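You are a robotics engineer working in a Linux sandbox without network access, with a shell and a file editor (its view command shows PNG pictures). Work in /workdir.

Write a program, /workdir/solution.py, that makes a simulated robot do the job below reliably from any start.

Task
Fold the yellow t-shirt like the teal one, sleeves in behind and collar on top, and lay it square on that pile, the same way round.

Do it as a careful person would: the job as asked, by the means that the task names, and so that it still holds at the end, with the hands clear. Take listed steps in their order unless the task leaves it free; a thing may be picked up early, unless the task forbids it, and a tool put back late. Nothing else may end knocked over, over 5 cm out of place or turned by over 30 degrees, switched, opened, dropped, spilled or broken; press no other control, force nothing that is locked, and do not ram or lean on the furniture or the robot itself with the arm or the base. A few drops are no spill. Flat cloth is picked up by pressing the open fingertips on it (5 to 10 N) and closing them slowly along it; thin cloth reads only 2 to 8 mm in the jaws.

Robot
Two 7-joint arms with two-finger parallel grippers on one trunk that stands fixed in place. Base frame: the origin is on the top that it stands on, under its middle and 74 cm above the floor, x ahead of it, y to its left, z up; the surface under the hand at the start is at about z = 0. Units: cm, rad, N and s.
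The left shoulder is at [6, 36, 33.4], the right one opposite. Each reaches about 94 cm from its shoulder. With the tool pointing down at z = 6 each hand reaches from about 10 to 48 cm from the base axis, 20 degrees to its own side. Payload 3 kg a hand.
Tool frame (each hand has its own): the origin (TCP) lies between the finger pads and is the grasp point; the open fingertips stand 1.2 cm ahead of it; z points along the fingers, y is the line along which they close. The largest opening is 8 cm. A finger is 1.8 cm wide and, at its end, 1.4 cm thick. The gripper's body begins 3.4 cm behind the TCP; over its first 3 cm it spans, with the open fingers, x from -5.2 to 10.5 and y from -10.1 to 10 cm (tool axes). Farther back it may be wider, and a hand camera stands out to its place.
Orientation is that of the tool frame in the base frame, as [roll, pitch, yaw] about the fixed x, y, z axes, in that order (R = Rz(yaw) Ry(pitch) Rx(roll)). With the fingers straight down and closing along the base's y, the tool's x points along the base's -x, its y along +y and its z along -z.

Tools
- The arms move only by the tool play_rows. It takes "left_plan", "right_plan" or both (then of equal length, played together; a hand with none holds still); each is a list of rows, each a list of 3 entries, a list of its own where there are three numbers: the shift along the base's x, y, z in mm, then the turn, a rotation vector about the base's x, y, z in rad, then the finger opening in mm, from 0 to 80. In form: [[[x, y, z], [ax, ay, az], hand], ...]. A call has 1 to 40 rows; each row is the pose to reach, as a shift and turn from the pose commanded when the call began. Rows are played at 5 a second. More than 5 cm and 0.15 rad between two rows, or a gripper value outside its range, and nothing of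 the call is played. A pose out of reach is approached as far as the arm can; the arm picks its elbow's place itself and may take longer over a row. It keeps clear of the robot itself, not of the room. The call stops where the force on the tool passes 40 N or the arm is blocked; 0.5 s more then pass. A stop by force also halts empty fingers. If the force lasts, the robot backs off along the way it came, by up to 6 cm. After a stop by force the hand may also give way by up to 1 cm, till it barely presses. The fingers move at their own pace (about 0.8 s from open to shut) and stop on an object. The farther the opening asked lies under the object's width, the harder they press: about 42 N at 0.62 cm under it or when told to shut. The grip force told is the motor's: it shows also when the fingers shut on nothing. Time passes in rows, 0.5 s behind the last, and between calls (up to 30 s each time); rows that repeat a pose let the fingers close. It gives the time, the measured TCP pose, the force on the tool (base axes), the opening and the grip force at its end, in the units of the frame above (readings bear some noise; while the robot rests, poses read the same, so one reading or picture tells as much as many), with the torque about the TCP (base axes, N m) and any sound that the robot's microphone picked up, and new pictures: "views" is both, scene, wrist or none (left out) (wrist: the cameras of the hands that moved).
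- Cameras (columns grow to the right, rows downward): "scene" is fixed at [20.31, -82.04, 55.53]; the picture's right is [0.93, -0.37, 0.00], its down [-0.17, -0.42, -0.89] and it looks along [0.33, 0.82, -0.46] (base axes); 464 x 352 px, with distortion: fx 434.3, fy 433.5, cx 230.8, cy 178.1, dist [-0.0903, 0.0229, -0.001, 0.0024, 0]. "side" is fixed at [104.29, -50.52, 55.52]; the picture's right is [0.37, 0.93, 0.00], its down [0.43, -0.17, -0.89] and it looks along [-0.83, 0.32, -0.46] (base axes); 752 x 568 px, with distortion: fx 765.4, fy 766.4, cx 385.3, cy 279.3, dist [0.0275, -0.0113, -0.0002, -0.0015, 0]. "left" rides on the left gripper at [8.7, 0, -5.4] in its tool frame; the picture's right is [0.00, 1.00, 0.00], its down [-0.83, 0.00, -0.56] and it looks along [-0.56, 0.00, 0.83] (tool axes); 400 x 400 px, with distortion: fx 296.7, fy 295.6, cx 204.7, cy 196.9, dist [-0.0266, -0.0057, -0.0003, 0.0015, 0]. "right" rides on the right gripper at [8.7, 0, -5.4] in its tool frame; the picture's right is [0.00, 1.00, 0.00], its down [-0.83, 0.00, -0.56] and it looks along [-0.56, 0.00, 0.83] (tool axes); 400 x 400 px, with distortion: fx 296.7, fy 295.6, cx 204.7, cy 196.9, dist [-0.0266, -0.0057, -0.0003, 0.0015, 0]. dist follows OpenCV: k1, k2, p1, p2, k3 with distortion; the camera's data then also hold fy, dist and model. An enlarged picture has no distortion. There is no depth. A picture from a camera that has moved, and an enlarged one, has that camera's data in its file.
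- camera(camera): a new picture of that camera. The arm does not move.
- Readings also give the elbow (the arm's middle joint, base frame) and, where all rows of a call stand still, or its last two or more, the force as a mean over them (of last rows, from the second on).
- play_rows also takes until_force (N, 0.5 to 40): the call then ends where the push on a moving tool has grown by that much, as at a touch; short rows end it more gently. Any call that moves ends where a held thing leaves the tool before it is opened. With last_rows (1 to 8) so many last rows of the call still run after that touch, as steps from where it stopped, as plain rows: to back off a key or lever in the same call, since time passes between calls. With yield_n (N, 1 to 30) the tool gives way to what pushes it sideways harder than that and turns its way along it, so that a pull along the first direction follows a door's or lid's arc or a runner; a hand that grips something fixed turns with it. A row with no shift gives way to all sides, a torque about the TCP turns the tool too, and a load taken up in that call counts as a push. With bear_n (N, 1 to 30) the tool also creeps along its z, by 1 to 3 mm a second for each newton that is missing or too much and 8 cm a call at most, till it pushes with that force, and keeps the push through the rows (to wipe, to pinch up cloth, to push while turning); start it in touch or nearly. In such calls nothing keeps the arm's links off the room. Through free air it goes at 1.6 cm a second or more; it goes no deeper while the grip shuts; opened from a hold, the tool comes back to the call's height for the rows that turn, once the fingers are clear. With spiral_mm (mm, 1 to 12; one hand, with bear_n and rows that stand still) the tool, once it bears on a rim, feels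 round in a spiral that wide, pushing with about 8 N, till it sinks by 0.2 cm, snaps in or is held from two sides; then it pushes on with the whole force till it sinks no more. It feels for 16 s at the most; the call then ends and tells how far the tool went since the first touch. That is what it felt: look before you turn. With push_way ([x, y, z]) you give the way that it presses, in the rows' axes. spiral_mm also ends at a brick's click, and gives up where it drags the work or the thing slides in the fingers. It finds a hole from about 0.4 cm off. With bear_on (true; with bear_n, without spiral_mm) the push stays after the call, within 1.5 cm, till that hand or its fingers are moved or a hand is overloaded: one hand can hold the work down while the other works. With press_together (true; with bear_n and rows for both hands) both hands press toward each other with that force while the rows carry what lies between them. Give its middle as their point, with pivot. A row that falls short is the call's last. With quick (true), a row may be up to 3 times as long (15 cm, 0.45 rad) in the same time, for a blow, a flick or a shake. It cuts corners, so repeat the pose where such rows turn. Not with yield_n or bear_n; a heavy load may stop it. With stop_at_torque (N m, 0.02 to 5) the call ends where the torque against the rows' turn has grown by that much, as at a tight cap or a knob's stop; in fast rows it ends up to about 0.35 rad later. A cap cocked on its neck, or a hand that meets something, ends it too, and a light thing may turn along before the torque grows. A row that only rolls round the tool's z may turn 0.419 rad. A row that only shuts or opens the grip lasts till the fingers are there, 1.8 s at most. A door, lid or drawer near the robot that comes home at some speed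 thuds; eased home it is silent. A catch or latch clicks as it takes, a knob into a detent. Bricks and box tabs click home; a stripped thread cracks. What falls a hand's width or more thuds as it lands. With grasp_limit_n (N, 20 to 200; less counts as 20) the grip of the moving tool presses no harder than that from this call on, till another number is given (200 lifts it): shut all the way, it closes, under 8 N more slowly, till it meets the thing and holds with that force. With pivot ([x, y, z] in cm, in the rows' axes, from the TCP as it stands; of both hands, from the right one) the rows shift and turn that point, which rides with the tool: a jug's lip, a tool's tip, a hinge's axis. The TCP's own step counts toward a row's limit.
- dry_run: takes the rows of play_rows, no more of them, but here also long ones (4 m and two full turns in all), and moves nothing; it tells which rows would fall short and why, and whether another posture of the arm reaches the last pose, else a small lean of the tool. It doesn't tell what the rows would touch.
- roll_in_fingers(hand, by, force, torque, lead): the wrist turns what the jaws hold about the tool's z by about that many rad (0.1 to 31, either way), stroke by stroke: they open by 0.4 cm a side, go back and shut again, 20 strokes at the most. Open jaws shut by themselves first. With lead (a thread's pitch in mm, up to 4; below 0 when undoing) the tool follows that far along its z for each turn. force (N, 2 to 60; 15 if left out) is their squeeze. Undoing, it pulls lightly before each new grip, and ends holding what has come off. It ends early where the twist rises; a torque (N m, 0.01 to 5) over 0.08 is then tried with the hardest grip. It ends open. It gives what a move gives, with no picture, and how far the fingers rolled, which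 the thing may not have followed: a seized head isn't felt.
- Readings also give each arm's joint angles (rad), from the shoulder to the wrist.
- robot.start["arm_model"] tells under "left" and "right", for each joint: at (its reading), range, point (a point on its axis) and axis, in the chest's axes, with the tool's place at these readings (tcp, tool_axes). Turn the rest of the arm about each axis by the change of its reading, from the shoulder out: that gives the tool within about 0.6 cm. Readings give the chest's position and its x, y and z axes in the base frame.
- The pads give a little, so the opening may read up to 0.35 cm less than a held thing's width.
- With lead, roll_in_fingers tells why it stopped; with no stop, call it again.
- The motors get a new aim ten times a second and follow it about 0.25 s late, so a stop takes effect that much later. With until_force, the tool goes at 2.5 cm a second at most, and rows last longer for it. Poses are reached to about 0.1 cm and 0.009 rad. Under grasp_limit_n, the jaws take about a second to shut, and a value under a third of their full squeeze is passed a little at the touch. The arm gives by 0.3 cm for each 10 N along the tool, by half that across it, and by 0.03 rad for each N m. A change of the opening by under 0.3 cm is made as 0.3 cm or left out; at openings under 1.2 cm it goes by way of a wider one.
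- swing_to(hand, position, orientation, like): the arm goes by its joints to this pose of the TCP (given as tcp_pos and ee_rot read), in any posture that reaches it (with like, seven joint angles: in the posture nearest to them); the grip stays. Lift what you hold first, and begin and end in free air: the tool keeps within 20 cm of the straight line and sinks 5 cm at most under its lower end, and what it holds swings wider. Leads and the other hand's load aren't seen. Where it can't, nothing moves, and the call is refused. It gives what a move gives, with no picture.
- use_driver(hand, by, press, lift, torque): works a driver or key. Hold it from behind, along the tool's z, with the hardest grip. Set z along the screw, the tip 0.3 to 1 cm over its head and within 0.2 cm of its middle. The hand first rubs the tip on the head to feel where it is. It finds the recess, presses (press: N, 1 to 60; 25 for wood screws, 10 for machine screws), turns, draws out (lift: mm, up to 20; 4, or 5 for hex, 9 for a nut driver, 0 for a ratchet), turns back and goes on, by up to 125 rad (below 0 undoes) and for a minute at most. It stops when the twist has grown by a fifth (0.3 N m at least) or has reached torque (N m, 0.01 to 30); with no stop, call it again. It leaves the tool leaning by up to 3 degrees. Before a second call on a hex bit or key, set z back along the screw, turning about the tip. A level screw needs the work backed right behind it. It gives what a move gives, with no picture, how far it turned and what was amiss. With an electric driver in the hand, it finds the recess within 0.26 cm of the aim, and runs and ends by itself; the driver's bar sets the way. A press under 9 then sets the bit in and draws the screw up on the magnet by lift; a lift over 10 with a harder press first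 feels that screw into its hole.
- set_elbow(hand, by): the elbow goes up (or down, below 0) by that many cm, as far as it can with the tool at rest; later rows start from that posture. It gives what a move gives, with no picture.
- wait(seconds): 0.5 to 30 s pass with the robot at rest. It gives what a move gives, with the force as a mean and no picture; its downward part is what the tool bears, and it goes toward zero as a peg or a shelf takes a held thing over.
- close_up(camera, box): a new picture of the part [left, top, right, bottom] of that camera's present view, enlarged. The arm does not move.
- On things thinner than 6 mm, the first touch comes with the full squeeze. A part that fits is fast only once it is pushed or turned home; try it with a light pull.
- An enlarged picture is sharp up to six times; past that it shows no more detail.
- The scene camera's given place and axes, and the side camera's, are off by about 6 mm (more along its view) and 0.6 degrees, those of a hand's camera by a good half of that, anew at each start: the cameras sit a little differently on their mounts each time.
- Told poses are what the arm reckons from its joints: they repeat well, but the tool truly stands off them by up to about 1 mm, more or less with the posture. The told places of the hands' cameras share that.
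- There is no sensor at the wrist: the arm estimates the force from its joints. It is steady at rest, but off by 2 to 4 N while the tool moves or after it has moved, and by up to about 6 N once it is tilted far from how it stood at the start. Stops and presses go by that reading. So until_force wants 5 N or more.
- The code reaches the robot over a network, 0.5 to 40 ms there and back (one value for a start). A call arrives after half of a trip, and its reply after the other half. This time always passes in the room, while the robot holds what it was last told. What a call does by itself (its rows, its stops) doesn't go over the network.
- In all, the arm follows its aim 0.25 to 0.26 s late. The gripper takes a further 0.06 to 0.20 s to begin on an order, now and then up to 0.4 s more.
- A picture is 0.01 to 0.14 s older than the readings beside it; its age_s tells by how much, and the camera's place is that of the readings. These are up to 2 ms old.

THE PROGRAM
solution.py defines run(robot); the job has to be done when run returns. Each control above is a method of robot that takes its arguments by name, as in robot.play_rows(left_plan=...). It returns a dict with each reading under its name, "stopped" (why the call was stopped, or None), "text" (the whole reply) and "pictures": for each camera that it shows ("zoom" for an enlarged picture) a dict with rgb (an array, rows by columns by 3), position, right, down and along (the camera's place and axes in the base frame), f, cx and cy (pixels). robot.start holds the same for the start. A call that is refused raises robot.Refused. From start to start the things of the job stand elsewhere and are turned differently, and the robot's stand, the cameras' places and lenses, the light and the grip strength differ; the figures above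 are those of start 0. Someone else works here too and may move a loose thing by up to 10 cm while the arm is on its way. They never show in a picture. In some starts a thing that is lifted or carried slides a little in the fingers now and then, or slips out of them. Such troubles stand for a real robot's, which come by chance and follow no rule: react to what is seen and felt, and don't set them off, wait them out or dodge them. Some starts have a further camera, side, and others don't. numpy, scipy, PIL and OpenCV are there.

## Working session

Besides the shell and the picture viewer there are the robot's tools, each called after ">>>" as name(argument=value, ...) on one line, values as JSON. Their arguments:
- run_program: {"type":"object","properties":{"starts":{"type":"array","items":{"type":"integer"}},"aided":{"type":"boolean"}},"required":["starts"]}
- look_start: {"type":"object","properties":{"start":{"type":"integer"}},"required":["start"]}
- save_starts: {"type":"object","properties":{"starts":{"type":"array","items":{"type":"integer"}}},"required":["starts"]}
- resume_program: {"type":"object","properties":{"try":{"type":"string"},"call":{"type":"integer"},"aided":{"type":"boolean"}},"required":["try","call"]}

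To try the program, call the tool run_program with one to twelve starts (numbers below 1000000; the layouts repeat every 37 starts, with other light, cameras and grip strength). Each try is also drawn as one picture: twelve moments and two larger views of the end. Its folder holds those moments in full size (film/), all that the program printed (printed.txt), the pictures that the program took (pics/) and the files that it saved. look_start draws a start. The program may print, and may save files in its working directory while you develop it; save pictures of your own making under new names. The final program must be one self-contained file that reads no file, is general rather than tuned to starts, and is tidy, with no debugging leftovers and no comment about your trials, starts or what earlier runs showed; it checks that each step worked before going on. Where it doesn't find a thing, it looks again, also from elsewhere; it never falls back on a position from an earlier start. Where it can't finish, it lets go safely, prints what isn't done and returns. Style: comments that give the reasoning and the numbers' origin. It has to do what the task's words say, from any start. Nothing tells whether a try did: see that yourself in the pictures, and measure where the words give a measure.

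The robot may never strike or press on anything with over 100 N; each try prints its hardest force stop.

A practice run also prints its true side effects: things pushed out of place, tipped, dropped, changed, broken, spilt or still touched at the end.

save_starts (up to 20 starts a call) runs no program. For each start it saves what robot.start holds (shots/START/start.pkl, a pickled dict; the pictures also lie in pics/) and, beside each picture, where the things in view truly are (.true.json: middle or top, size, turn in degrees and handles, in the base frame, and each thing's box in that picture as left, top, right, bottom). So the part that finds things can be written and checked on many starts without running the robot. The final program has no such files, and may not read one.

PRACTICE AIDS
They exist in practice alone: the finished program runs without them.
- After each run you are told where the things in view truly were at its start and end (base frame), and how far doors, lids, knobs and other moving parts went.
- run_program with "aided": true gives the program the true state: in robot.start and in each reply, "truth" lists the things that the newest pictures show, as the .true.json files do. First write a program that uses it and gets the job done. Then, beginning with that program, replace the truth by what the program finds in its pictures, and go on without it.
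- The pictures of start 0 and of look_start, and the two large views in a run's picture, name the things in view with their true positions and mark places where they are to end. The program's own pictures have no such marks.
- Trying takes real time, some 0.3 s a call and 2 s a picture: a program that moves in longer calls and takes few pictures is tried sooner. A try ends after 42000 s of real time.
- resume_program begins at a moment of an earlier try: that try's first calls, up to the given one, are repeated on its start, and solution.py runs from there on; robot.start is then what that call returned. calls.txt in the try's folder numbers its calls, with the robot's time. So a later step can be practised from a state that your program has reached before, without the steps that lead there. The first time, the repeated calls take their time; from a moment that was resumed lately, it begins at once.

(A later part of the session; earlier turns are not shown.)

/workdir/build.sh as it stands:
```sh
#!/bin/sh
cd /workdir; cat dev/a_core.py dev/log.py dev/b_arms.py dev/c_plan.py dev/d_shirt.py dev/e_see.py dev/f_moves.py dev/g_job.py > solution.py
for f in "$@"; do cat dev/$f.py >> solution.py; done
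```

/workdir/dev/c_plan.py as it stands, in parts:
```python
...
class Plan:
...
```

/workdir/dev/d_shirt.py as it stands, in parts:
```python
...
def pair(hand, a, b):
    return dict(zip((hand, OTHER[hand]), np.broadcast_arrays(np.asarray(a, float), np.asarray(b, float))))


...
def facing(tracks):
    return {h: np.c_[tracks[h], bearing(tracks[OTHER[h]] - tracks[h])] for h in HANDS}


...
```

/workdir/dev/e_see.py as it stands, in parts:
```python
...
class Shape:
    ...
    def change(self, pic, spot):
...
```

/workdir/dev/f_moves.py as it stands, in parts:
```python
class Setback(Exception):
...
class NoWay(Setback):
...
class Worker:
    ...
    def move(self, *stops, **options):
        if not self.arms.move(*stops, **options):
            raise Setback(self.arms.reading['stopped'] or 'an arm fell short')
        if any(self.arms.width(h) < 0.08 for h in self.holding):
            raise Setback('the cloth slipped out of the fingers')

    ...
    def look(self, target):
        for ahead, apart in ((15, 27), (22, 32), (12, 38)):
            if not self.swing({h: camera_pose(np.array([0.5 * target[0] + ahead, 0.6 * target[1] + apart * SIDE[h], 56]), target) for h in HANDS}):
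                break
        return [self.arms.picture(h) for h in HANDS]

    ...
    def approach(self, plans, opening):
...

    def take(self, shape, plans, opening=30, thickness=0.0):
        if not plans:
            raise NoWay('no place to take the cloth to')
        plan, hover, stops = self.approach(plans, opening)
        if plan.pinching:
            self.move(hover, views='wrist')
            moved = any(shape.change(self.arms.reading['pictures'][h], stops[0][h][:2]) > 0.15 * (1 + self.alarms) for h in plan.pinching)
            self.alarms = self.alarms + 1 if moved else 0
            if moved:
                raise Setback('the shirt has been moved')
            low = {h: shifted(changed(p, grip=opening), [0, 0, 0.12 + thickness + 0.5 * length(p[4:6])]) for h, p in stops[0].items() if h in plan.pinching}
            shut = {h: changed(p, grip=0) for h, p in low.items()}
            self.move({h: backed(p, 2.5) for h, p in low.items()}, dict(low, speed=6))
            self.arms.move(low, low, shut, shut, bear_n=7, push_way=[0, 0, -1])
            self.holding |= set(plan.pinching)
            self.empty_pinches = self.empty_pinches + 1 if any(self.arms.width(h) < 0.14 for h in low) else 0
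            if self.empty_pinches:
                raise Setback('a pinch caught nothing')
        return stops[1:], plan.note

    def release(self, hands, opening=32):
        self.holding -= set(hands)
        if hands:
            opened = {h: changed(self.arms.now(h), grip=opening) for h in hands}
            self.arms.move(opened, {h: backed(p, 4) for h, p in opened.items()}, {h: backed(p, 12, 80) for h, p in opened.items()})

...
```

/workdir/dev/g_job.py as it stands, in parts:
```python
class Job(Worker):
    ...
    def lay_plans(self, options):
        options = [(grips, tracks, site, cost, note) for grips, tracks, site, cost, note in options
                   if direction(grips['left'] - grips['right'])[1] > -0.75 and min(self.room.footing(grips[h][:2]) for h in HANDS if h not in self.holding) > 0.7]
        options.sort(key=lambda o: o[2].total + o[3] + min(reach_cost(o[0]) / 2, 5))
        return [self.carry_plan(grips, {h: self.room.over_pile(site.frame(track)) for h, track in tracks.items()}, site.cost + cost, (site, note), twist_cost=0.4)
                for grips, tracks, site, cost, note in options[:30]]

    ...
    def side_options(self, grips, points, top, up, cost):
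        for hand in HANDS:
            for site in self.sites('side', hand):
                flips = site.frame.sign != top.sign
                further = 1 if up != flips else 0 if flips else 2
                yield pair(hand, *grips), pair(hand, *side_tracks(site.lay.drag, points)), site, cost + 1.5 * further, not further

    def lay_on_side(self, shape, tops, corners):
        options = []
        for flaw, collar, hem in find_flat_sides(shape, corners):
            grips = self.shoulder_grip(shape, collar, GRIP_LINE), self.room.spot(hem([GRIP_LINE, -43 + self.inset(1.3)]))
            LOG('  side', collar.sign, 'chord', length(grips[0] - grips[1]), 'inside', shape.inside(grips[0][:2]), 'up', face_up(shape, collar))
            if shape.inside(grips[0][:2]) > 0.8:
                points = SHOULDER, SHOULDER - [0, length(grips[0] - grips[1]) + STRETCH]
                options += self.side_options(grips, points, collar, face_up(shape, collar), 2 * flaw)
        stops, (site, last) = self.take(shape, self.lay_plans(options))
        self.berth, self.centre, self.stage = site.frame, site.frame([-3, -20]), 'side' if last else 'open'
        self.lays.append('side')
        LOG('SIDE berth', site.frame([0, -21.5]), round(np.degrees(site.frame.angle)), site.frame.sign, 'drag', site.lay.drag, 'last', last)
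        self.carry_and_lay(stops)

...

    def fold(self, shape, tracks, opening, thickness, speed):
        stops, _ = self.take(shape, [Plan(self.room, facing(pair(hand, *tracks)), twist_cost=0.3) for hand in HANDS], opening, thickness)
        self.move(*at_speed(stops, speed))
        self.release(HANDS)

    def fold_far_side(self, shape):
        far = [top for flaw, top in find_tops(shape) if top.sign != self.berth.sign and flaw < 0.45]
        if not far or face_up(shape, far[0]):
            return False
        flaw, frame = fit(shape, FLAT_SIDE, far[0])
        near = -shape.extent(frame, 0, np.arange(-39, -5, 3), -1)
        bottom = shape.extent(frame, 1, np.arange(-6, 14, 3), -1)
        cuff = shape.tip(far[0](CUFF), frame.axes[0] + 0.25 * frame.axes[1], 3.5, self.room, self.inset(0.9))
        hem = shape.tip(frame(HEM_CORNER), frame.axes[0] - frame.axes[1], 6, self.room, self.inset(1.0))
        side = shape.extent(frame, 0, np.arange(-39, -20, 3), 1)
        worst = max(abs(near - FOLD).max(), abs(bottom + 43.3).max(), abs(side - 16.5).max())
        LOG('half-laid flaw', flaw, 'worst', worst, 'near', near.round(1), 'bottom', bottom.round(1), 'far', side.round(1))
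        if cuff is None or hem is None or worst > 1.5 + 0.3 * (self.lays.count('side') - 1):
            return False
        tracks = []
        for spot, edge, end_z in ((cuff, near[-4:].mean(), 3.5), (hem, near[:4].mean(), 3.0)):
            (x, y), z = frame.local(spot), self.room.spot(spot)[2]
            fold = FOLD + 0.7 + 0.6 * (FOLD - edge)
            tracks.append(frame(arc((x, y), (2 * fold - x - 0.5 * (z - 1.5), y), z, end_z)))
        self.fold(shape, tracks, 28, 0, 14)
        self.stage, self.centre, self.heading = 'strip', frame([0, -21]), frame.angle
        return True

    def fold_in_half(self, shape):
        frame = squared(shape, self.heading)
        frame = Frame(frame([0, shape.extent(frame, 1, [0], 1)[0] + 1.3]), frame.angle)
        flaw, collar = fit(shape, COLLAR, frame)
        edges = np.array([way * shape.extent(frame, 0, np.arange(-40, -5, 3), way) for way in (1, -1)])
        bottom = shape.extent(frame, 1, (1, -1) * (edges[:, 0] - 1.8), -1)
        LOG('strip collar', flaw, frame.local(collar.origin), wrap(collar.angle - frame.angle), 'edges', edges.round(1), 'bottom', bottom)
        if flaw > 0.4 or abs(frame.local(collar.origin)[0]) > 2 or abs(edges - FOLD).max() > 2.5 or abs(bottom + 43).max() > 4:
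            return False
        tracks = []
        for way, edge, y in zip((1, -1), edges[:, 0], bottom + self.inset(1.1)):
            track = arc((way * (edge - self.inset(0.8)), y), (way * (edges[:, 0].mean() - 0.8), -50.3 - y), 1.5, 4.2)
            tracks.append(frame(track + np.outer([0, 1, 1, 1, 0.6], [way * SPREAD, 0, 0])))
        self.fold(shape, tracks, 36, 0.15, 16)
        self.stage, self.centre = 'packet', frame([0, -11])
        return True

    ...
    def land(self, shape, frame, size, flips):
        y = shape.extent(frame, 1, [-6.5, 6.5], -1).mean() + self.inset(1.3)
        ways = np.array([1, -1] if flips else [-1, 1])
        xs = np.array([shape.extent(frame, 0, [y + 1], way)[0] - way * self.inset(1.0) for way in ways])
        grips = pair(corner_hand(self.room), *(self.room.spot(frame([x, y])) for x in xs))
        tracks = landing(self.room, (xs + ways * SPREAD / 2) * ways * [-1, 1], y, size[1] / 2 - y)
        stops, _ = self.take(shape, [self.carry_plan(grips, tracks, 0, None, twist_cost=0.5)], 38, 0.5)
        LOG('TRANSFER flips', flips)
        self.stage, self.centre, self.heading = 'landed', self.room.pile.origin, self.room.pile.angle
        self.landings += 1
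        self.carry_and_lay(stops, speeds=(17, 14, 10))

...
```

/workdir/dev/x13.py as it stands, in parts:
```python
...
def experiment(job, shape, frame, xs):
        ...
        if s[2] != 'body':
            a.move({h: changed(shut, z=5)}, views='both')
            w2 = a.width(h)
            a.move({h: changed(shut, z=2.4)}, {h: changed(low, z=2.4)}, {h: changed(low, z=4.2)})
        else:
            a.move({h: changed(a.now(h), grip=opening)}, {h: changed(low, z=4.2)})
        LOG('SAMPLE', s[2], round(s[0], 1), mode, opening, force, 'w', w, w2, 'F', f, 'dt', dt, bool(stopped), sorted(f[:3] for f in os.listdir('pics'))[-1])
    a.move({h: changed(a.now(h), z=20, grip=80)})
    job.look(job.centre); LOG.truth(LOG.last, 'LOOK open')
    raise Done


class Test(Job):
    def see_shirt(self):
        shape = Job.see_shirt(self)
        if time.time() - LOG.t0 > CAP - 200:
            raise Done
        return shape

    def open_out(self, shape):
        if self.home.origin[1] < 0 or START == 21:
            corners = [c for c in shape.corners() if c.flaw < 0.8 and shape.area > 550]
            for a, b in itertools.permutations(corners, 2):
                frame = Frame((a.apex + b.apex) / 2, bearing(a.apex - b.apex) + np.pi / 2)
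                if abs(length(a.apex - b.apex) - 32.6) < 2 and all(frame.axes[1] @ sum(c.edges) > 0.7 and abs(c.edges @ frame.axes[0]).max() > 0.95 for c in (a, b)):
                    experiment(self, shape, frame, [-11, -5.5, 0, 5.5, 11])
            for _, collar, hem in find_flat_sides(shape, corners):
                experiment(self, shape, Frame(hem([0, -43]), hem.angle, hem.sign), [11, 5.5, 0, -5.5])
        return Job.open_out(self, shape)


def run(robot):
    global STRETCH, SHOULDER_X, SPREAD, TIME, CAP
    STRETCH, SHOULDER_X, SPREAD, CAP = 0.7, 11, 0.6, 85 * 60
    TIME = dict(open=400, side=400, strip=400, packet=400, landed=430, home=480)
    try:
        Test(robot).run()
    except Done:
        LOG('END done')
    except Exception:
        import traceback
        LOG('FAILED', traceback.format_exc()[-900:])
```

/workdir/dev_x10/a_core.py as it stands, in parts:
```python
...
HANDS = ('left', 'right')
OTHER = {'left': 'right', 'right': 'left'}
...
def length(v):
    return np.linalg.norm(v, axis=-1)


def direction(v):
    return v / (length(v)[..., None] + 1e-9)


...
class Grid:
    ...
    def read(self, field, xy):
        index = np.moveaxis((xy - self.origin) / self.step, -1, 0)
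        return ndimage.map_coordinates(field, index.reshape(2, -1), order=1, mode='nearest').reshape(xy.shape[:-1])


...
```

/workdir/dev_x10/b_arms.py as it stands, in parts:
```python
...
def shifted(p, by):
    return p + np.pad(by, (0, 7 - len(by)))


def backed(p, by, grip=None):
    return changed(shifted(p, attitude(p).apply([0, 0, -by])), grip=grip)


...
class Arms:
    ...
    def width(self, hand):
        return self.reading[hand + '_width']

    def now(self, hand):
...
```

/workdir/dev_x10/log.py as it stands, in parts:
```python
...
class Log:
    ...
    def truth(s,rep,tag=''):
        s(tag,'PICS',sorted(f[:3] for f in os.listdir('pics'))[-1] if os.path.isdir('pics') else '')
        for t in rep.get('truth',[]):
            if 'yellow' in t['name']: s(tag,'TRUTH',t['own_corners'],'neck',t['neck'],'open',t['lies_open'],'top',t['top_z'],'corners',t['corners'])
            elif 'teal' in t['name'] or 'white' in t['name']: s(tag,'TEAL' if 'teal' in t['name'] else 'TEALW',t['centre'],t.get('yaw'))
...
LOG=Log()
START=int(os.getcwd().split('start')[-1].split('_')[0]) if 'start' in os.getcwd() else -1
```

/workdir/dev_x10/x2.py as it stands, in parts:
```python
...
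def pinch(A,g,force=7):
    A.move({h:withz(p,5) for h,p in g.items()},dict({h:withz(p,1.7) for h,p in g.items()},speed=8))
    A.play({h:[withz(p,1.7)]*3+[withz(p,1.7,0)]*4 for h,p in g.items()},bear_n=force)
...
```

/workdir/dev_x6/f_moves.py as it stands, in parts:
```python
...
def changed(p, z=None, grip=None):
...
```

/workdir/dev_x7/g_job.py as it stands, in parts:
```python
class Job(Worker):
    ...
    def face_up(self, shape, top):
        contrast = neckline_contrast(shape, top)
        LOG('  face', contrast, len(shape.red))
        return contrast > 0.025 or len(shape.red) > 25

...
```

```bash
cd /workdir && python - <<'E'
def sub(f,a,b):
    s=open(f).read(); assert s.count(a)==1,(f,a,s.count(a)); open(f,'w').write(s.replace(a,b))
s=open('dev/f_moves.py').read()
i=s.index('    def take('); j=s.index('    def release(')
s=s[:i]+'''    def pinch(self, poses, opening, thickness, force):
        low = {h: shifted(changed(p, grip=opening), [0, 0, 0.12 + thickness + 0.5 * length(p[4:6])]) for h, p in poses.items()}
        shut = {h: changed(p, grip=0) for h, p in low.items()}
        self.move({h: backed(p, 2.0) for h, p in low.items()}, dict(low, speed=6))
        self.arms.move(low, low, shut, shut, bear_n=force, push_way=[0, 0, -1])

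    def take(self, shape, plans, opening=30, thickness=0.0, least=lambda xy: 0, further=0.0):
        if not plans:
            raise NoWay('no place to take the cloth to')
        plan, hover, stops = self.approach(plans, opening)
        if plan.pinching:
            self.move(hover, views='wrist')
            moved = any(shape.change(self.arms.reading['pictures'][h], stops[0][h][:2]) > 0.15 * (1 + self.alarms) for h in plan.pinching)
            self.alarms = self.alarms + 1 if moved else 0
            if moved:
                raise Setback('the shirt has been moved')
            self.pinch({h: stops[0][h] for h in plan.pinching}, opening, thickness, 7)
            for force in (9, 11):
                thin = [h for h in plan.pinching if self.arms.width(h) < least(stops[0][h][:2])]
                if thin:
                    LOG('REPINCH', thin, [self.arms.width(h) for h in thin])
                    self.move({h: changed(self.arms.now(h), grip=opening) for h in thin})
                    stops = [{h: shifted(p, further * (h in thin) * direction((stop[OTHER[h]] - p)[:2])) for h, p in stop.items()} for stop in stops]
                    self.pinch({h: stops[0][h] for h in thin}, opening, thickness, force)
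            self.holding |= set(plan.pinching)
            self.empty_pinches = self.empty_pinches + 1 if any(self.arms.width(h) < 0.14 for h in plan.pinching) else 0
            if self.empty_pinches:
                raise Setback('a pinch caught nothing')
        return stops[1:], plan.note

'''+s[j:]
open('dev/f_moves.py','w').write(s)
sub('dev/g_job.py','''        options = []
        for flaw, collar, hem in find_flat_sides''','''        options, hems = [], []
        for flaw, collar, hem in find_flat_sides''')
sub('dev/g_job.py','''                options += self.side_options(grips, points, collar, face_up(shape, collar), 2 * flaw)
        stops, (site, last) = self.take(shape, self.lay_plans(options))''','''                options += self.side_options(grips, points, collar, face_up(shape, collar), 2 * flaw)
                hems.append(grips[1][:2])
        stops, (site, last) = self.take(shape, self.lay_plans(options), least=lambda xy: 0.32 * (length(hems - xy).min() < 3), further=0.7)''')
sub('dev/g_job.py','''    def fold(self, shape, tracks, opening, thickness, speed):
        stops, _ = self.take(shape, [Plan(self.room, facing(pair(hand, *tracks)), twist_cost=0.3) for hand in HANDS], opening, thickness)''','''    def fold(self, shape, tracks, opening, thickness, least, speed):
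        stops, _ = self.take(shape, [Plan(self.room, facing(pair(hand, *tracks)), twist_cost=0.3) for hand in HANDS], opening, thickness, lambda xy: least)''')
sub('dev/g_job.py',"self.fold(shape, tracks, 28, 0, 14)","self.fold(shape, tracks, 28, 0, 0.14, 14)")
sub('dev/g_job.py',"self.fold(shape, tracks, 36, 0.15, 16)","self.fold(shape, tracks, 36, 0.15, 0.34, 16)")
sub('dev/g_job.py',"twist_cost=0.5)], 38, 0.5)","twist_cost=0.5)], 38, 0.5, lambda xy: 0.4)")
s=open('dev/x13.py').read()
s=s.replace('''    job.look(job.centre); LOG.truth(LOG.last, 'LOOK open')
    raise Done
''','''    job.experimented = True
    raise Setback('experiment done')
''').replace("if self.home.origin[1] < 0 or START == 21:","if not hasattr(self, 'experimented') and (self.home.origin[1] < 0 or START == 21) and time.time() - LOG.t0 < 100 * 60:").replace("85 * 60","145 * 60").replace("if time.time() - LOG.t0 > CAP - 200:","if time.time() - LOG.t0 > CAP - dict(open=1500, side=600, strip=300, packet=0).get(self.stage, -600):").replace("TIME = dict(open=400, side=400, strip=400, packet=400, landed=430, home=480)","TIME = dict(open=999)")
open('dev/x13.py','w').write(s)
E
cat dev/air.py | head -80
```

```text
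# ---- practice only: a virtual shirt, to test the arms' motions without waking the cloth ----
import sys
def _stack():
    fr=sys._getframe(1); names={}
    while fr: names.setdefault(fr.f_code.co_name,fr.f_locals); fr=fr.f_back
    return names
class Virtual:
    poly=None; red=None; n=0; job=None
def _pic(arms,h):
    p=arms.now(h); M=attitude(p).as_matrix(); room=Virtual.job.room
    c=dict(position=p[:3]+M@[8.7,0,-5.4],right=M@[0,1,0],down=M@[-.829,0,-.56],along=M@[-.56,0,.829],f=296.7,cx=200,cy=200)
    v,u=np.indices((400,400)); d=c['along']+((u-c['cx'])/c['f'])[...,None]*c['right']+((v-c['cy'])/c['f'])[...,None]*c['down']
    im=np.zeros((400,400,3),np.uint8); im[:]=(90,120,95)
    def fill(poly,z,col,where=None):
        Q=(c['position']+d*((z-c['position'][2])/np.minimum(d[...,2:],-1e-3)))[...,:2]
        m=np.zeros((1000,1000),np.uint8); cv2.fillPoly(m,[np.int32(np.round((np.array(poly)+90)*5*8))],1,shift=3)
        q=((Q+90)*5).astype(np.float32); hit=cv2.remap(m,q[...,0],q[...,1],cv2.INTER_NEAREST)>0
        if where: hit&=where(Q)
        im[hit]=col
    fill(room.pile(PILE_OUTLINE),3.8,(40,120,125))
    for poly,col in ((Virtual.poly,(190,160,50)),(Virtual.red,(200,40,30))):
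        if poly is not None:
            fill(poly,0.6,col,lambda Q:room.off_pile(Q)>-0.5); fill(poly,4.7,col,lambda Q:room.off_pile(Q)<1)
    return dict(c,rgb=im)
_picture,_release,_width,_survey=Arms.picture,Worker.release,Arms.width,Job.survey
def picture(self,camera):
    if Virtual.poly is None: return _picture(self,camera)
    LOG.last={}; names=_stack()
    if 'shake_out' in names and 'watch' in names:
        Virtual.poly,Virtual.red=names['shake_out']['frame']([(-5,0),(5,2),(4,30),(-4,30)]),None
    return _pic(self,camera)
def release(self,hands,opening=32):
    _release(self,hands,opening); names=_stack(); H=HALF_OUTLINE; V=Virtual
    if 'recover' in names or V.poly is None: return
    red=[(-3,-12),(3,-12),(3,-18),(-3,-18)]; V.red=None
    if 'shake_out' in names:
        site=names['shake_out']['site']; f=site.frame; V.n+=1; short=site.lay.pinches[0,1]+12.9; V.up=START%2==0
        if START%3==0 and V.n==1: V.poly=f([(-16,-30+short),(16,-30+short),(16,-14),(23,1),(-23,1),(-16,-14)])
        else:
            pts=np.r_[H[6:0:-1],H[:10]*[-1,1]]-[4,-27]; pts=np.c_[pts@[0.785,0.62],short-pts@[-0.62,0.785]]
            V.poly=f(np.r_[[(24.5,1),(24.5,-3)],pts[1:],[(-24.5,-1),(-24.5,1)]])
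            if V.up: V.red=f([(3,-10),(7,-10),(7,-6),(3,-6)])
    elif 'lay_by_end' in names:
        l=names['lay_by_end']; F=l['site'].frame; V.up=V.up!=l['flips']; V.poly=F(mirrored(H))
        if V.up: V.red=F(red)
    elif 'lay_on_side' in names:
        F=self.berth; V.poly=F(np.r_[H*[-1,1],[(9.1,-43),(9.1,-2.2)],H[4::-1]]); V.up=not names['lay_on_side']['last']
        if V.up: V.red=F(red)
    elif 'fold_far_side' in names:
        V.poly=names['fold_far_side']['frame'](mirrored(np.r_[H[:5],[(9.1,-2.2),(9.1,-43)]]))
    elif 'fold_in_half' in names:
        f=names['fold_in_half']['frame']; V.poly=Frame(f([0,-11.3]),f.angle)(PILE_OUTLINE)
    elif 'land' in names: V.poly=self.room.pile(PILE_OUTLINE); V.red=self.room.pile(np.array(red)+[0,12])
def survey(self):
    if Virtual.poly is not None: return Shape(self.look(self.centre),self.centre,0.5)
    shape=_survey(self); Virtual.job=self
    if hasattr(self.arms.robot,'mock'): Virtual.poly=shape.outline; return shape
    c=shape.points.mean(0); h=min(HANDS,key=lambda h:length(c-BASE[h])); room=self.room
    self.swing({OTHER[h]:PARKED[OTHER[h]][0]}); yaw=middle_yaw(h,c)
    self.arms.swing(h,pose(c,20,yaw)); self.arms.move({h:pose(c,6,yaw,grip=80)},{h:pose(c,2.5,yaw,grip=80),'speed':8},{h:pose(c,2.5,yaw)})
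    k=np.argmin(room.edges-c@room.ways.T+100*((room.ways@(c-BASE[h]))<0)+100*(room.ways@(room.pile.origin-c)>15)); out=c+room.ways[k]*(room.edges[k]-c@room.ways[k]+20)
    self.arms.move({h:pose(c,30,yaw)},{h:pose(out,30,yaw)},{h:pose(out,30,yaw,grip=80)}); self.arms.reading=self.arms.robot.wait(seconds=1)
    LOG('DROPPED'); Virtual.poly=shape.outline
    return shape
_push=Worker.push_pile
def push_pile(self,goal,loaded):
    _push(self,goal,loaded)
    if loaded: Virtual.poly=self.room.pile(PILE_OUTLINE); Virtual.red=None
Worker.push_pile=push_pile
Arms.picture,Worker.release,Job.survey=picture,release,survey
Arms.width=lambda self,h:max(_width(self,h),0.3)
Shape.change=lambda *a:0
Log.shot=lambda *a:None
```

```bash
cd /workdir && ./build.sh x13 air && OMP_NUM_THREADS=1 timeout 560 python tmp/mock.py 9 1 && for n in 9 1; do grep -E 'FAILED|Error|SAMPLE|EXPERIMENT|END|SETBACK|PUSH|NoWay|File' tmp/mock/x_start$n/log.txt | cut -c1-140 | awk '!/SAMPLE/ || ++n<4'; done
```

```text
9 sim 56 cpu 32.7
1 sim 201 cpu 93.0
NoWay lay_on_side no place to take the cloth to
NoWay lay_by_hem no place to take the cloth to
NoWay lay_by_shoulders no place to take the cloth to
EXPERIMENT right 18
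FAILED t recent call last):
  File "/workdir/solution.py", line 1521, in run
  File "/workdir/solution.py", line 1430, in run
  File "/workdir/solution.py", line 1417, in step
  File "/workdir/solution.py", line 1510, in open_out
  File "/workdir/solution.py", line 1491, in experiment
    LOG('SAMPLE', s[2], round(s[0], 1), mode, opening, force, 'w', w, w2, 'F', f, 'dt', dt, bool(stopped), sorted(f[:3] for f in os.listdir(
FileNotFoundError: [Errno 2] No such file or directory: 'pics'
PUSH left [-36.0, 0.0] lean 0.0 yaw 1.57 at [10.15, 0.0]
PUSHED PICS 
NoWay lay_on_side no place to take the cloth to
NoWay lay_by_hem no place to take the cloth to
NoWay lay_by_shoulders no place to take the cloth to
NoWay lay_on_side no place to take the cloth to
NoWay lay_by_hem no place to take the cloth to
END LAY shoulders [40.47, 21.29] 140 drag 11 flips True
PUSH left [14.71, 0.46] lean 0.0 yaw 1.57 at [-10.15, -0.0]
PUSHED PICS 
PUSH left [20.88, 0.38] lean 0.45 yaw 1.57 at [-10.69, -0.0]
END done
```

```bash
cd /workdir && mkdir -p tmp/mock/x_start9/pics && touch tmp/mock/x_start9/pics/000 && OMP_NUM_THREADS=1 timeout 560 python tmp/mock.py 9 && grep -E 'FAILED|Error|SAMPLE|EXPERIMENT|END|SETBACK|PUSH|NoWay|File' tmp/mock/x_start9/log.txt | cut -c1-140 | awk '!/SAMPLE/ || ++n<4'; ./build.sh x13
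```

```text
9 sim 307 cpu 78.6
NoWay lay_on_side no place to take the cloth to
NoWay lay_by_hem no place to take the cloth to
NoWay lay_by_shoulders no place to take the cloth to
EXPERIMENT right 18
SAMPLE hem2.6 -11 plain 28 8 w 0.4 0.4 F 0 dt 4.1 False 000
SAMPLE hem1.3 -5.5 steps 42 8 w 0.4 0.4 F 0 dt 5.0 False 000
SAMPLE hem2.6 0 one 42 4 w 0.4 0.4 F 0 dt 3.8 False 000
SETBACK experiment done
NoWay lay_on_side no place to take the cloth to
END LAY hem [42.27, -19.0] 150 drag 11 flips True
PUSH right [0.01, 12.55] lean 0.25 yaw 0.0 at [-0.0, -12.45]
PUSHED PICS 000
PUSH right [-0.29, -12.9] lean 0.45 yaw 0.0 at [0.0, 12.69]
END done
```

>>> run_program(starts=[46,48,67,37,40,49,52,63,44,38,45,42], aided=true)

```text
start 46: the program ran to its end; ended at 334 s after 132 calls; force stops 2, the hardest at 40 N; side effects: none; picture: runs/024_start46/film.png
truly, at the start (base frame, cm): yellow t-shirt middle [45.4, -25.2, 2.8], its own corners (two of the hem, then the upper outer ends) [[41.4, -30.5, 0.2], [50.6, -30.9, 0.2], [54.2, -29.1, 0.1], [36.1, -26.4, 0.1]], the middle of its top edge [50.9, -16.7, 0.2], 20% lying open; folded teal t-shirt middle [32.4, -50.9, 3.1], turned -46.0 degrees; folded white t-shirt middle [32.2, -50.9, 1.0], turned -49.0 degrees
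truly, at the end (base frame, cm): yellow t-shirt middle [30.2, -9.8, 0.5], its own corners (two of the hem, then the upper outer ends) [[13.2, 11.9, 1.4], [4.8, -16.2, 1.2], [33.9, -34.3, 0.8], [46.8, 3.9, 0.1]], the middle of its top edge [49.0, -15.3, 0.2], 91% lying open

start 48: the program ran to its end; ended at 310 s after 113 calls; force stops 0; side effects: none; picture: runs/024_start48/film.png
truly, at the start (base frame, cm): yellow t-shirt middle [43.7, -23.0, 2.8], its own corners (two of the hem, then the upper outer ends) [[37.8, -25.9, 0.2], [45.8, -30.4, 0.2], [49.9, -30.4, 0.1], [34.9, -19.8, 0.1]], the middle of its top edge [52.4, -17.8, 0.2], 21% lying open; folded teal t-shirt middle [25.7, -44.3, 3.1], turned -46.0 degrees; folded white t-shirt middle [25.4, -44.3, 1.0], turned -48.0 degrees
truly, at the end (base frame, cm): yellow t-shirt middle [45.1, -16.8, 0.6], its own corners (two of the hem, then the upper outer ends) [[42.6, 9.2, 0.2], [21.9, -7.9, 0.7], [39.6, -26.7, 2.2], [55.7, -12.9, 2.1]], the middle of its top edge [57.6, -31.7, 0.2], 79% lying open

start 67: the program ran to its end; ended at 14 s after 12 calls; force stops 0; side effects: none; picture: runs/024_start67/film.png
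truly, at the start (base frame, cm): yellow t-shirt middle [39.8, -28.3, 2.8], its own corners (two of the hem, then the upper outer ends) [[35.6, -33.3, 0.2], [44.8, -34.3, 0.2], [48.5, -32.6, 0.1], [30.5, -29.0, 0.1]], the middle of its top edge [45.7, -20.0, 0.2], 21% lying open; folded teal t-shirt middle [24.3, -51.0, 3.1], turned -47.0 degrees; folded white t-shirt middle [24.1, -51.0, 1.0], turned -50.0 degrees
truly, at the end (base frame, cm): yellow t-shirt middle [39.8, -28.3, 2.8], its own corners (two of the hem, then the upper outer ends) [[35.6, -33.3, 0.2], [44.8, -34.3, 0.2], [48.5, -32.6, 0.1], [30.5, -29.0, 0.1]], the middle of its top edge [45.7, -20.0, 0.2], 21% lying open

start 37: the program ran to its end; ended at 312 s after 113 calls; force stops 0; side effects: none; picture: runs/024_start37/film.png
truly, at the start (base frame, cm): yellow t-shirt middle [46.7, -24.5, 2.8], its own corners (two of the hem, then the upper outer ends) [[40.4, -26.3, 0.2], [47.5, -32.2, 0.2], [51.5, -32.9, 0.1], [38.7, -19.8, 0.1]], the middle of its top edge [56.3, -21.0, 0.2], 21% lying open; folded teal t-shirt middle [27.4, -47.6, 3.1], turned -47.0 degrees; folded white t-shirt middle [27.2, -47.6, 1.0], turned -50.0 degrees
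truly, at the end (base frame, cm): yellow t-shirt middle [45.5, -16.8, 0.6], its own corners (two of the hem, then the upper outer ends) [[44.0, 9.5, 0.2], [21.2, -8.8, 0.6], [39.9, -29.8, 0.9], [64.8, -15.3, 0.1]], the middle of its top edge [56.7, -32.5, 0.2], 84% lying open

start 40: the program ran to its end; ended at 301 s after 113 calls; force stops 1, the hardest at 40 N; side effects: none; picture: runs/024_start40/film.png
truly, at the start (base frame, cm): yellow t-shirt middle [49.6, -27.9, 2.8], its own corners (two of the hem, then the upper outer ends) [[44.3, -31.7, 0.2], [52.9, -34.9, 0.2], [57.0, -34.2, 0.1], [40.4, -26.2, 0.1]], the middle of its top edge [57.4, -21.3, 0.2], 21% lying open; folded teal t-shirt middle [33.9, -52.0, 3.1], turned -48.0 degrees; folded white t-shirt middle [33.8, -52.1, 1.0], turned -51.0 degrees
truly, at the end (base frame, cm): yellow t-shirt middle [45.6, -14.8, 0.5], its own corners (two of the hem, then the upper outer ends) [[44.1, 11.6, 1.1], [21.1, -6.0, 1.1], [32.5, -34.7, 1.1], [61.3, -12.7, 0.1]], the middle of its top edge [57.3, -30.9, 0.2], 87% lying open

start 49: the program ran to its end; ended at 358 s after 151 calls; force stops 0; side effects: none; picture: runs/024_start49/film.png
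truly, at the start (base frame, cm): yellow t-shirt middle [49.7, -33.0, 2.8], its own corners (two of the hem, then the upper outer ends) [[43.6, -35.4, 0.2], [51.2, -40.6, 0.2], [55.2, -40.9, 0.1], [41.2, -29.1, 0.1]], the middle of its top edge [58.8, -28.6, 0.2], 20% lying open; folded teal t-shirt middle [28.5, -54.9, 3.1], turned -45.0 degrees; folded white t-shirt middle [28.2, -54.8, 1.0], turned -48.0 degrees
truly, at the end (base frame, cm): yellow t-shirt middle [34.8, -19.3, 0.7], its own corners (two of the hem, then the upper outer ends) [[44.1, -13.7, 1.1], [47.0, -43.5, 1.2], [55.6, -12.2, 0.7], [8.5, -12.6, 1.2]], the middle of its top edge [31.2, -3.5, 0.2], 65% lying open

start 52: the program ran to its end; ended at 276 s after 98 calls; force stops 0; side effects: none; picture: runs/024_start52/film.png
truly, at the start (base frame, cm): yellow t-shirt middle [46.6, -35.2, 2.8], its own corners (two of the hem, then the upper outer ends) [[40.7, -38.2, 0.2], [48.8, -42.6, 0.2], [52.8, -42.6, 0.1], [37.8, -32.2, 0.1]], the middle of its top edge [55.3, -30.0, 0.2], 20% lying open; folded teal t-shirt middle [31.2, -57.4, 3.1], turned -37.0 degrees; folded white t-shirt middle [30.7, -56.8, 1.0], turned -40.0 degrees
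truly, at the end (base frame, cm): yellow t-shirt middle [40.2, -21.4, 0.6], its own corners (two of the hem, then the upper outer ends) [[43.2, 3.4, 0.5], [62.5, -17.5, 0.2], [51.3, -41.5, 1.5], [19.2, -9.6, 0.9]], the middle of its top edge [39.2, -21.1, 1.1], 67% lying open

start 63: the program ran to its end; ended at 326 s after 113 calls; force stops 1, the hardest at 40 N; side effects: none; picture: runs/024_start63/film.png
truly, at the start (base frame, cm): yellow t-shirt middle [49.5, -26.8, 2.8], its own corners (two of the hem, then the upper outer ends) [[44.2, -30.6, 0.2], [52.9, -33.7, 0.2], [56.9, -33.0, 0.1], [40.3, -25.2, 0.1]], the middle of its top edge [57.2, -20.1, 0.2], 21% lying open; folded teal t-shirt middle [33.7, -53.5, 3.1], turned -45.0 degrees; folded white t-shirt middle [33.4, -53.5, 1.0], turned -48.0 degrees
truly, at the end (base frame, cm): yellow t-shirt middle [45.9, -14.4, 0.6], its own corners (two of the hem, then the upper outer ends) [[44.6, 11.8, 0.2], [22.2, -5.7, 0.7], [40.0, -28.3, 0.9], [57.3, -11.4, 1.9]], the middle of its top edge [57.5, -30.0, 0.2], 81% lying open

start 44: the program ran to its end; ended at 292 s after 122 calls; force stops 0; side effects: none; picture: runs/024_start44/film.png
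truly, at the start (base frame, cm): yellow t-shirt middle [46.3, -26.9, 2.8], its own corners (two of the hem, then the upper outer ends) [[40.1, -29.1, 0.2], [47.5, -34.5, 0.2], [51.5, -35.0, 0.1], [37.9, -22.7, 0.1]], the middle of its top edge [55.6, -22.8, 0.2], 20% lying open; folded teal t-shirt middle [28.9, -46.3, 3.1], turned -41.0 degrees; folded white t-shirt middle [28.6, -45.8, 1.0], turned -43.0 degrees
truly, at the end (base frame, cm): yellow t-shirt middle [37.1, -13.9, 0.9], its own corners (two of the hem, then the upper outer ends) [[9.9, -14.0, 1.4], [39.3, -3.0, 0.9], [50.2, -36.9, 0.4], [36.0, 8.8, 0.9]], the middle of its top edge [52.4, -11.9, 0.2], 58% lying open

start 38: the program ran to its end; ended at 375 s after 148 calls; force stops 1, the hardest at 40 N; side effects: child pile was pushed out of place; picture: runs/024_start38/film.png
truly, at the start (base frame, cm): yellow t-shirt middle [27.6, 32.4, 2.8], its own corners (two of the hem, then the upper outer ends) [[31.4, 27.1, 0.2], [34.7, 35.6, 0.2], [34.1, 39.6, 0.1], [25.8, 23.3, 0.1]], the middle of its top edge [21.2, 40.4, 0.2], 21% lying open; folded teal t-shirt middle [50.1, 17.4, 3.1], turned 53.0 degrees; folded white t-shirt middle [49.6, 16.8, 1.0], turned 50.0 degrees
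truly, at the end (base frame, cm): yellow t-shirt middle [32.2, 23.8, 1.0], its own corners (two of the hem, then the upper outer ends) [[32.1, 18.6, 0.1], [15.9, 11.0, 0.2], [46.5, 6.8, 1.1], [29.8, 49.8, 1.7]], the middle of its top edge [46.9, 32.6, 0.2], 64% lying open

start 45: the program ran to its end; ended at 325 s after 133 calls; force stops 0; side effects: none; picture: runs/024_start45/film.png
truly, at the start (base frame, cm): yellow t-shirt middle [28.3, 37.1, 2.8], its own corners (two of the hem, then the upper outer ends) [[33.0, 32.5, 0.2], [34.7, 41.6, 0.2], [33.3, 45.4, 0.1], [28.2, 27.8, 0.1]], the middle of its top edge [20.5, 43.8, 0.2], 20% lying open; folded teal t-shirt middle [46.7, 14.3, 3.1], turned 51.0 degrees; folded white t-shirt middle [46.2, 13.8, 1.0], turned 48.0 degrees
truly, at the end (base frame, cm): yellow t-shirt middle [48.2, 12.4, 5.8], its own corners (two of the hem, then the upper outer ends) [[38.7, 13.0, 4.6], [48.6, 19.9, 5.8], [42.2, 12.2, 7.3], [47.0, 18.1, 5.4]], the middle of its top edge [39.5, 20.2, 4.3], 27% lying open; folded teal t-shirt middle [46.7, 14.3, 3.1], turned 49.0 degrees; folded white t-shirt middle [46.4, 14.3, 1.0], turned 49.0 degrees

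start 42: the program ran to its end; ended at 371 s after 146 calls; force stops 0; side effects: child pile was pushed out of place; picture: runs/024_start42/film.png
truly, at the start (base frame, cm): yellow t-shirt middle [32.6, 47.4, 2.8], its own corners (two of the hem, then the upper outer ends) [[35.9, 41.8, 0.2], [39.9, 50.0, 0.2], [39.6, 54.1, 0.1], [30.0, 38.5, 0.1]], the middle of its top edge [26.9, 55.9, 0.2], 20% lying open; folded teal t-shirt middle [57.5, 30.2, 3.1], turned 50.0 degrees; folded white t-shirt middle [57.1, 29.8, 1.0], turned 47.0 degrees
truly, at the end (base frame, cm): yellow t-shirt middle [28.2, 16.6, 0.7], its own corners (two of the hem, then the upper outer ends) [[37.6, 36.9, 0.4], [47.4, 25.2, 0.2], [38.8, -0.4, 1.0], [21.0, 8.4, 1.9]], the middle of its top edge [14.0, 4.1, 0.2], 75% lying open
```

```bash
cd /workdir; cat > tmp/t84.py <<'E'
import glob,re,numpy as np,collections
S=[]
for f in sorted(glob.glob('runs/024*/log.txt')):
    for l in open(f):
        if l.startswith('SAMPLE'):
            p=l.split(); S.append(dict(run=f[14:-8],where=p[1],x=float(p[2]),mode=p[3],op=int(p[4]),force=int(p[5]),w=float(p[7]),w2=p[8],F=float(p[10]),dt=float(p[12]),stop=p[13],pic=p[14]))
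print(len(S))
def tab(*keys):
    g=collections.defaultdict(list)
    for s in S: g[tuple(s[k] for k in keys)].append(s)
    for k in sorted(g):
        w=np.array([s['w'] for s in g[k]])
        print(k,len(w),'good %.0f%%'%(100*(w>=.33).mean()),'dt %.1f'%np.mean([s['dt'] for s in g[k]]),'stops',sum(s['stop']=='True' for s in g[k]),*( [' '.join('%d'%(100*x) for x in sorted(w))] if len(keys)>1 else []))
    print()
for k in ('where','mode','op','force','run'): tab(k)
tab('mode','op','force')
tab('where','op')
E
python tmp/t84.py; cat runs/024_start67/log.txt | tail -8 | cut -c1-200
```

```text
108
('body',) 78 good 67% dt 5.7 stops 0
('hem1.3',) 16 good 44% dt 4.6 stops 0
('hem2.6',) 14 good 43% dt 5.0 stops 0

('one',) 36 good 58% dt 4.8 stops 0
('plain',) 36 good 58% dt 5.2 stops 0
('steps',) 36 good 64% dt 6.4 stops 0

(28,) 54 good 37% dt 5.3 stops 0
(42,) 54 good 83% dt 5.6 stops 0

(4,) 36 good 53% dt 5.4 stops 0
(8,) 36 good 67% dt 5.4 stops 0
(13,) 36 good 61% dt 5.5 stops 0

('37',) 18 good 61% dt 5.5 stops 0
('40',) 18 good 22% dt 4.9 stops 0
('44',) 18 good 83% dt 5.0 stops 0
('48',) 18 good 67% dt 5.5 stops 0
('52',) 18 good 78% dt 5.7 stops 0
('63',) 18 good 50% dt 5.9 stops 0

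('one', 28, 4) 6 good 33% dt 4.1 stops 0 18 25 28 32 38 40
('one', 28, 8) 6 good 33% dt 4.1 stops 0 16 18 24 30 35 39
('one', 28, 13) 6 good 17% dt 4.2 stops 0 28 28 28 30 31 39
('one', 42, 4) 6 good 83% dt 5.5 stops 0 32 38 39 44 47 49
('one', 42, 8) 6 good 100% dt 5.1 stops 0 34 36 39 47 50 56
('one', 42, 13) 6 good 83% dt 5.5 stops 0 22 42 46 48 71 73
('plain', 28, 4) 6 good 17% dt 5.1 stops 0 22 23 24 25 30 34
('plain', 28, 8) 6 good 33% dt 5.2 stops 0 27 28 28 31 34 37
('plain', 28, 13) 6 good 50% dt 5.9 stops 0 22 23 30 40 42 64
('plain', 42, 4) 6 good 83% dt 5.2 stops 0 32 37 37 42 48 49
('plain', 42, 8) 6 good 100% dt 5.3 stops 0 36 39 47 49 50 76
('plain', 42, 13) 6 good 67% dt 4.4 stops 0 19 23 36 38 51 56
('steps', 28, 4) 6 good 67% dt 7.3 stops 0 25 28 37 38 44 44
('steps', 28, 8) 6 good 33% dt 5.6 stops 0 21 28 28 32 34 44
('steps', 28, 13) 6 good 50% dt 5.9 stops 0 17 26 28 34 36 44
('steps', 42, 4) 6 good 33% dt 4.9 stops 0 0 30 32 32 42 44
('steps', 42, 8) 6 good 100% dt 7.4 stops 0 41 43 44 44 46 47
('steps', 42, 13) 6 good 100% dt 7.3 stops 0 43 49 52 56 62 65

('body', 28) 41 good 46% dt 5.4 stops 0 21 22 23 24 25 25 25 26 27 28 28 28 28 28 28 28 30 30 30 31 32 32 34 34 34 35 36 37 37 38 38 39 39 40 40 42 44 44 44 44 64
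('body', 42) 37 good 89% dt 6.0 stops 0 30 32 32 32 34 36 37 38 38 39 41 42 42 42 43 43 44 44 46 46 47 47 47 47 48 48 49 50 51 52 56 56 62 65 71 73 76
('hem1.3', 28) 6 good 0% dt 5.5 stops 0 16 24 28 28 28 30
('hem1.3', 42) 10 good 70% dt 4.1 stops 0 0 22 23 36 36 37 39 49 49 50
('hem2.6', 28) 7 good 14% dt 4.3 stops 0 17 18 18 22 23 31 34
('hem2.6', 42) 7 good 71% dt 5.7 stops 0 19 32 39 44 44 49 56

    ~~~~~~~~~~~~~~~^^
  File "solution.py", line 1420, in run
    shape, setbacks = self.survey(), 0
                      ~~~~~~~~~~~^^
  File "solution.py", line 1108, in survey
    raise Lost('the yellow shirt was not found' if self.room else 'the pile was not found')
<run_path>.Lost: the pile was not found
```

```bash
cd /workdir && cat tmp/seq.py | head -30; python tmp/seq.py runs/024_start*
```

```text
import sys,re
for d in sys.argv[1:]:
    t='0'; out=[]
    for l in open(d+'/log.txt'):
        m=re.match(r'm\d+ t=(\d+)',l)
        if m: t=m[1]
        if l.startswith('CONE'): out.append(f"{t}:cone"+('H' if 'True' in l else ''))
        elif l.startswith('WIDE'): out.append('wide')
        elif l.startswith('END LAY'): out.append(f"{t}:"+l.split()[2])
        elif l.startswith('SIDE'): out.append(f"{t}:side"+('' if 'last True' in l else '*'))
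        elif l.startswith('SETBACK'): out.append('!'+l.split(None,1)[1][:18].strip())
        elif re.match('LOOK (strip|packet|landed) PICS',l): out.append(f"{t}:"+l.split()[1].upper())
        elif re.match('DRAW|PUSH|DONE|FAILED|GIVE',l): out.append(f"{t}:"+l.split()[0])
        elif re.match('LOOK open TRUTH',l): out.append('('+re.search(r'\] open (\S+)',l)[1]+')')
    print(d.split('start')[-1],' '.join(out),'end',t)
37 4:cone wide (0.64) 118:shoulders (0.88) !experiment done (0.84) end 312
38 41:PUSH 54:PUSHED 54:PUSHED 54:PUSHED 54:PUSHED (0.21) 59:cone wide (0.63) 156:shoulders (0.9) !a pinch caught not (0.89) !a pinch caught not (0.89) 270:side 310:hem (0.66) 327:coneH wide (0.64) end 374
40 5:cone wide (0.72) 121:shoulders (0.93) !experiment done (0.87) end 300
42 41:PUSH 48:PUSHED 48:PUSHED 48:PUSHED 48:PUSHED (0.2) 53:cone wide (0.66) 156:shoulders (0.81) 170:coneH wide (0.58) 231:coneH wide (0.6) 294:shoulders (0.78) 331:side !a pinch caught not (0.75) end 371
44 5:cone wide (0.75) !experiment done (0.73) 249:coneH wide (0.58) end 292
45 41:PUSH 54:PUSHED 54:PUSHED 54:PUSHED 54:PUSHED (0.2) 58:cone wide (0.71) 151:hem (0.95) 185:side 225:STRIP 265:PACKET 270:PUSH 278:PUSHED 278:PUSHED 278:PUSHED 278:PUSHED 284:PACKET 311:LANDED 316:PUSH end 324
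46 5:cone !a pinch caught not wide (0.49) 110:cone wide (0.45) 160:cone wide (0.66) 241:hem (0.92) !stopped in row 1 ( (0.91) !stopped in row 3 ( (0.91) end 333
48 5:cone wide (0.65) 113:shoulders (0.86) !experiment done (0.79) end 309
49 5:cone wide (0.38) 77:cone wide (0.38) 122:cone wide (0.41) 168:coneH wide (0.59) 252:shoulders (0.83) 297:side 312:cone wide (0.65) end 358
52 4:cone wide (0.71) !experiment done (0.67) end 276
63 5:cone wide (0.69) 117:shoulders (0.87) !experiment done (0.81) end 326
67 14:FAILED end 14
```

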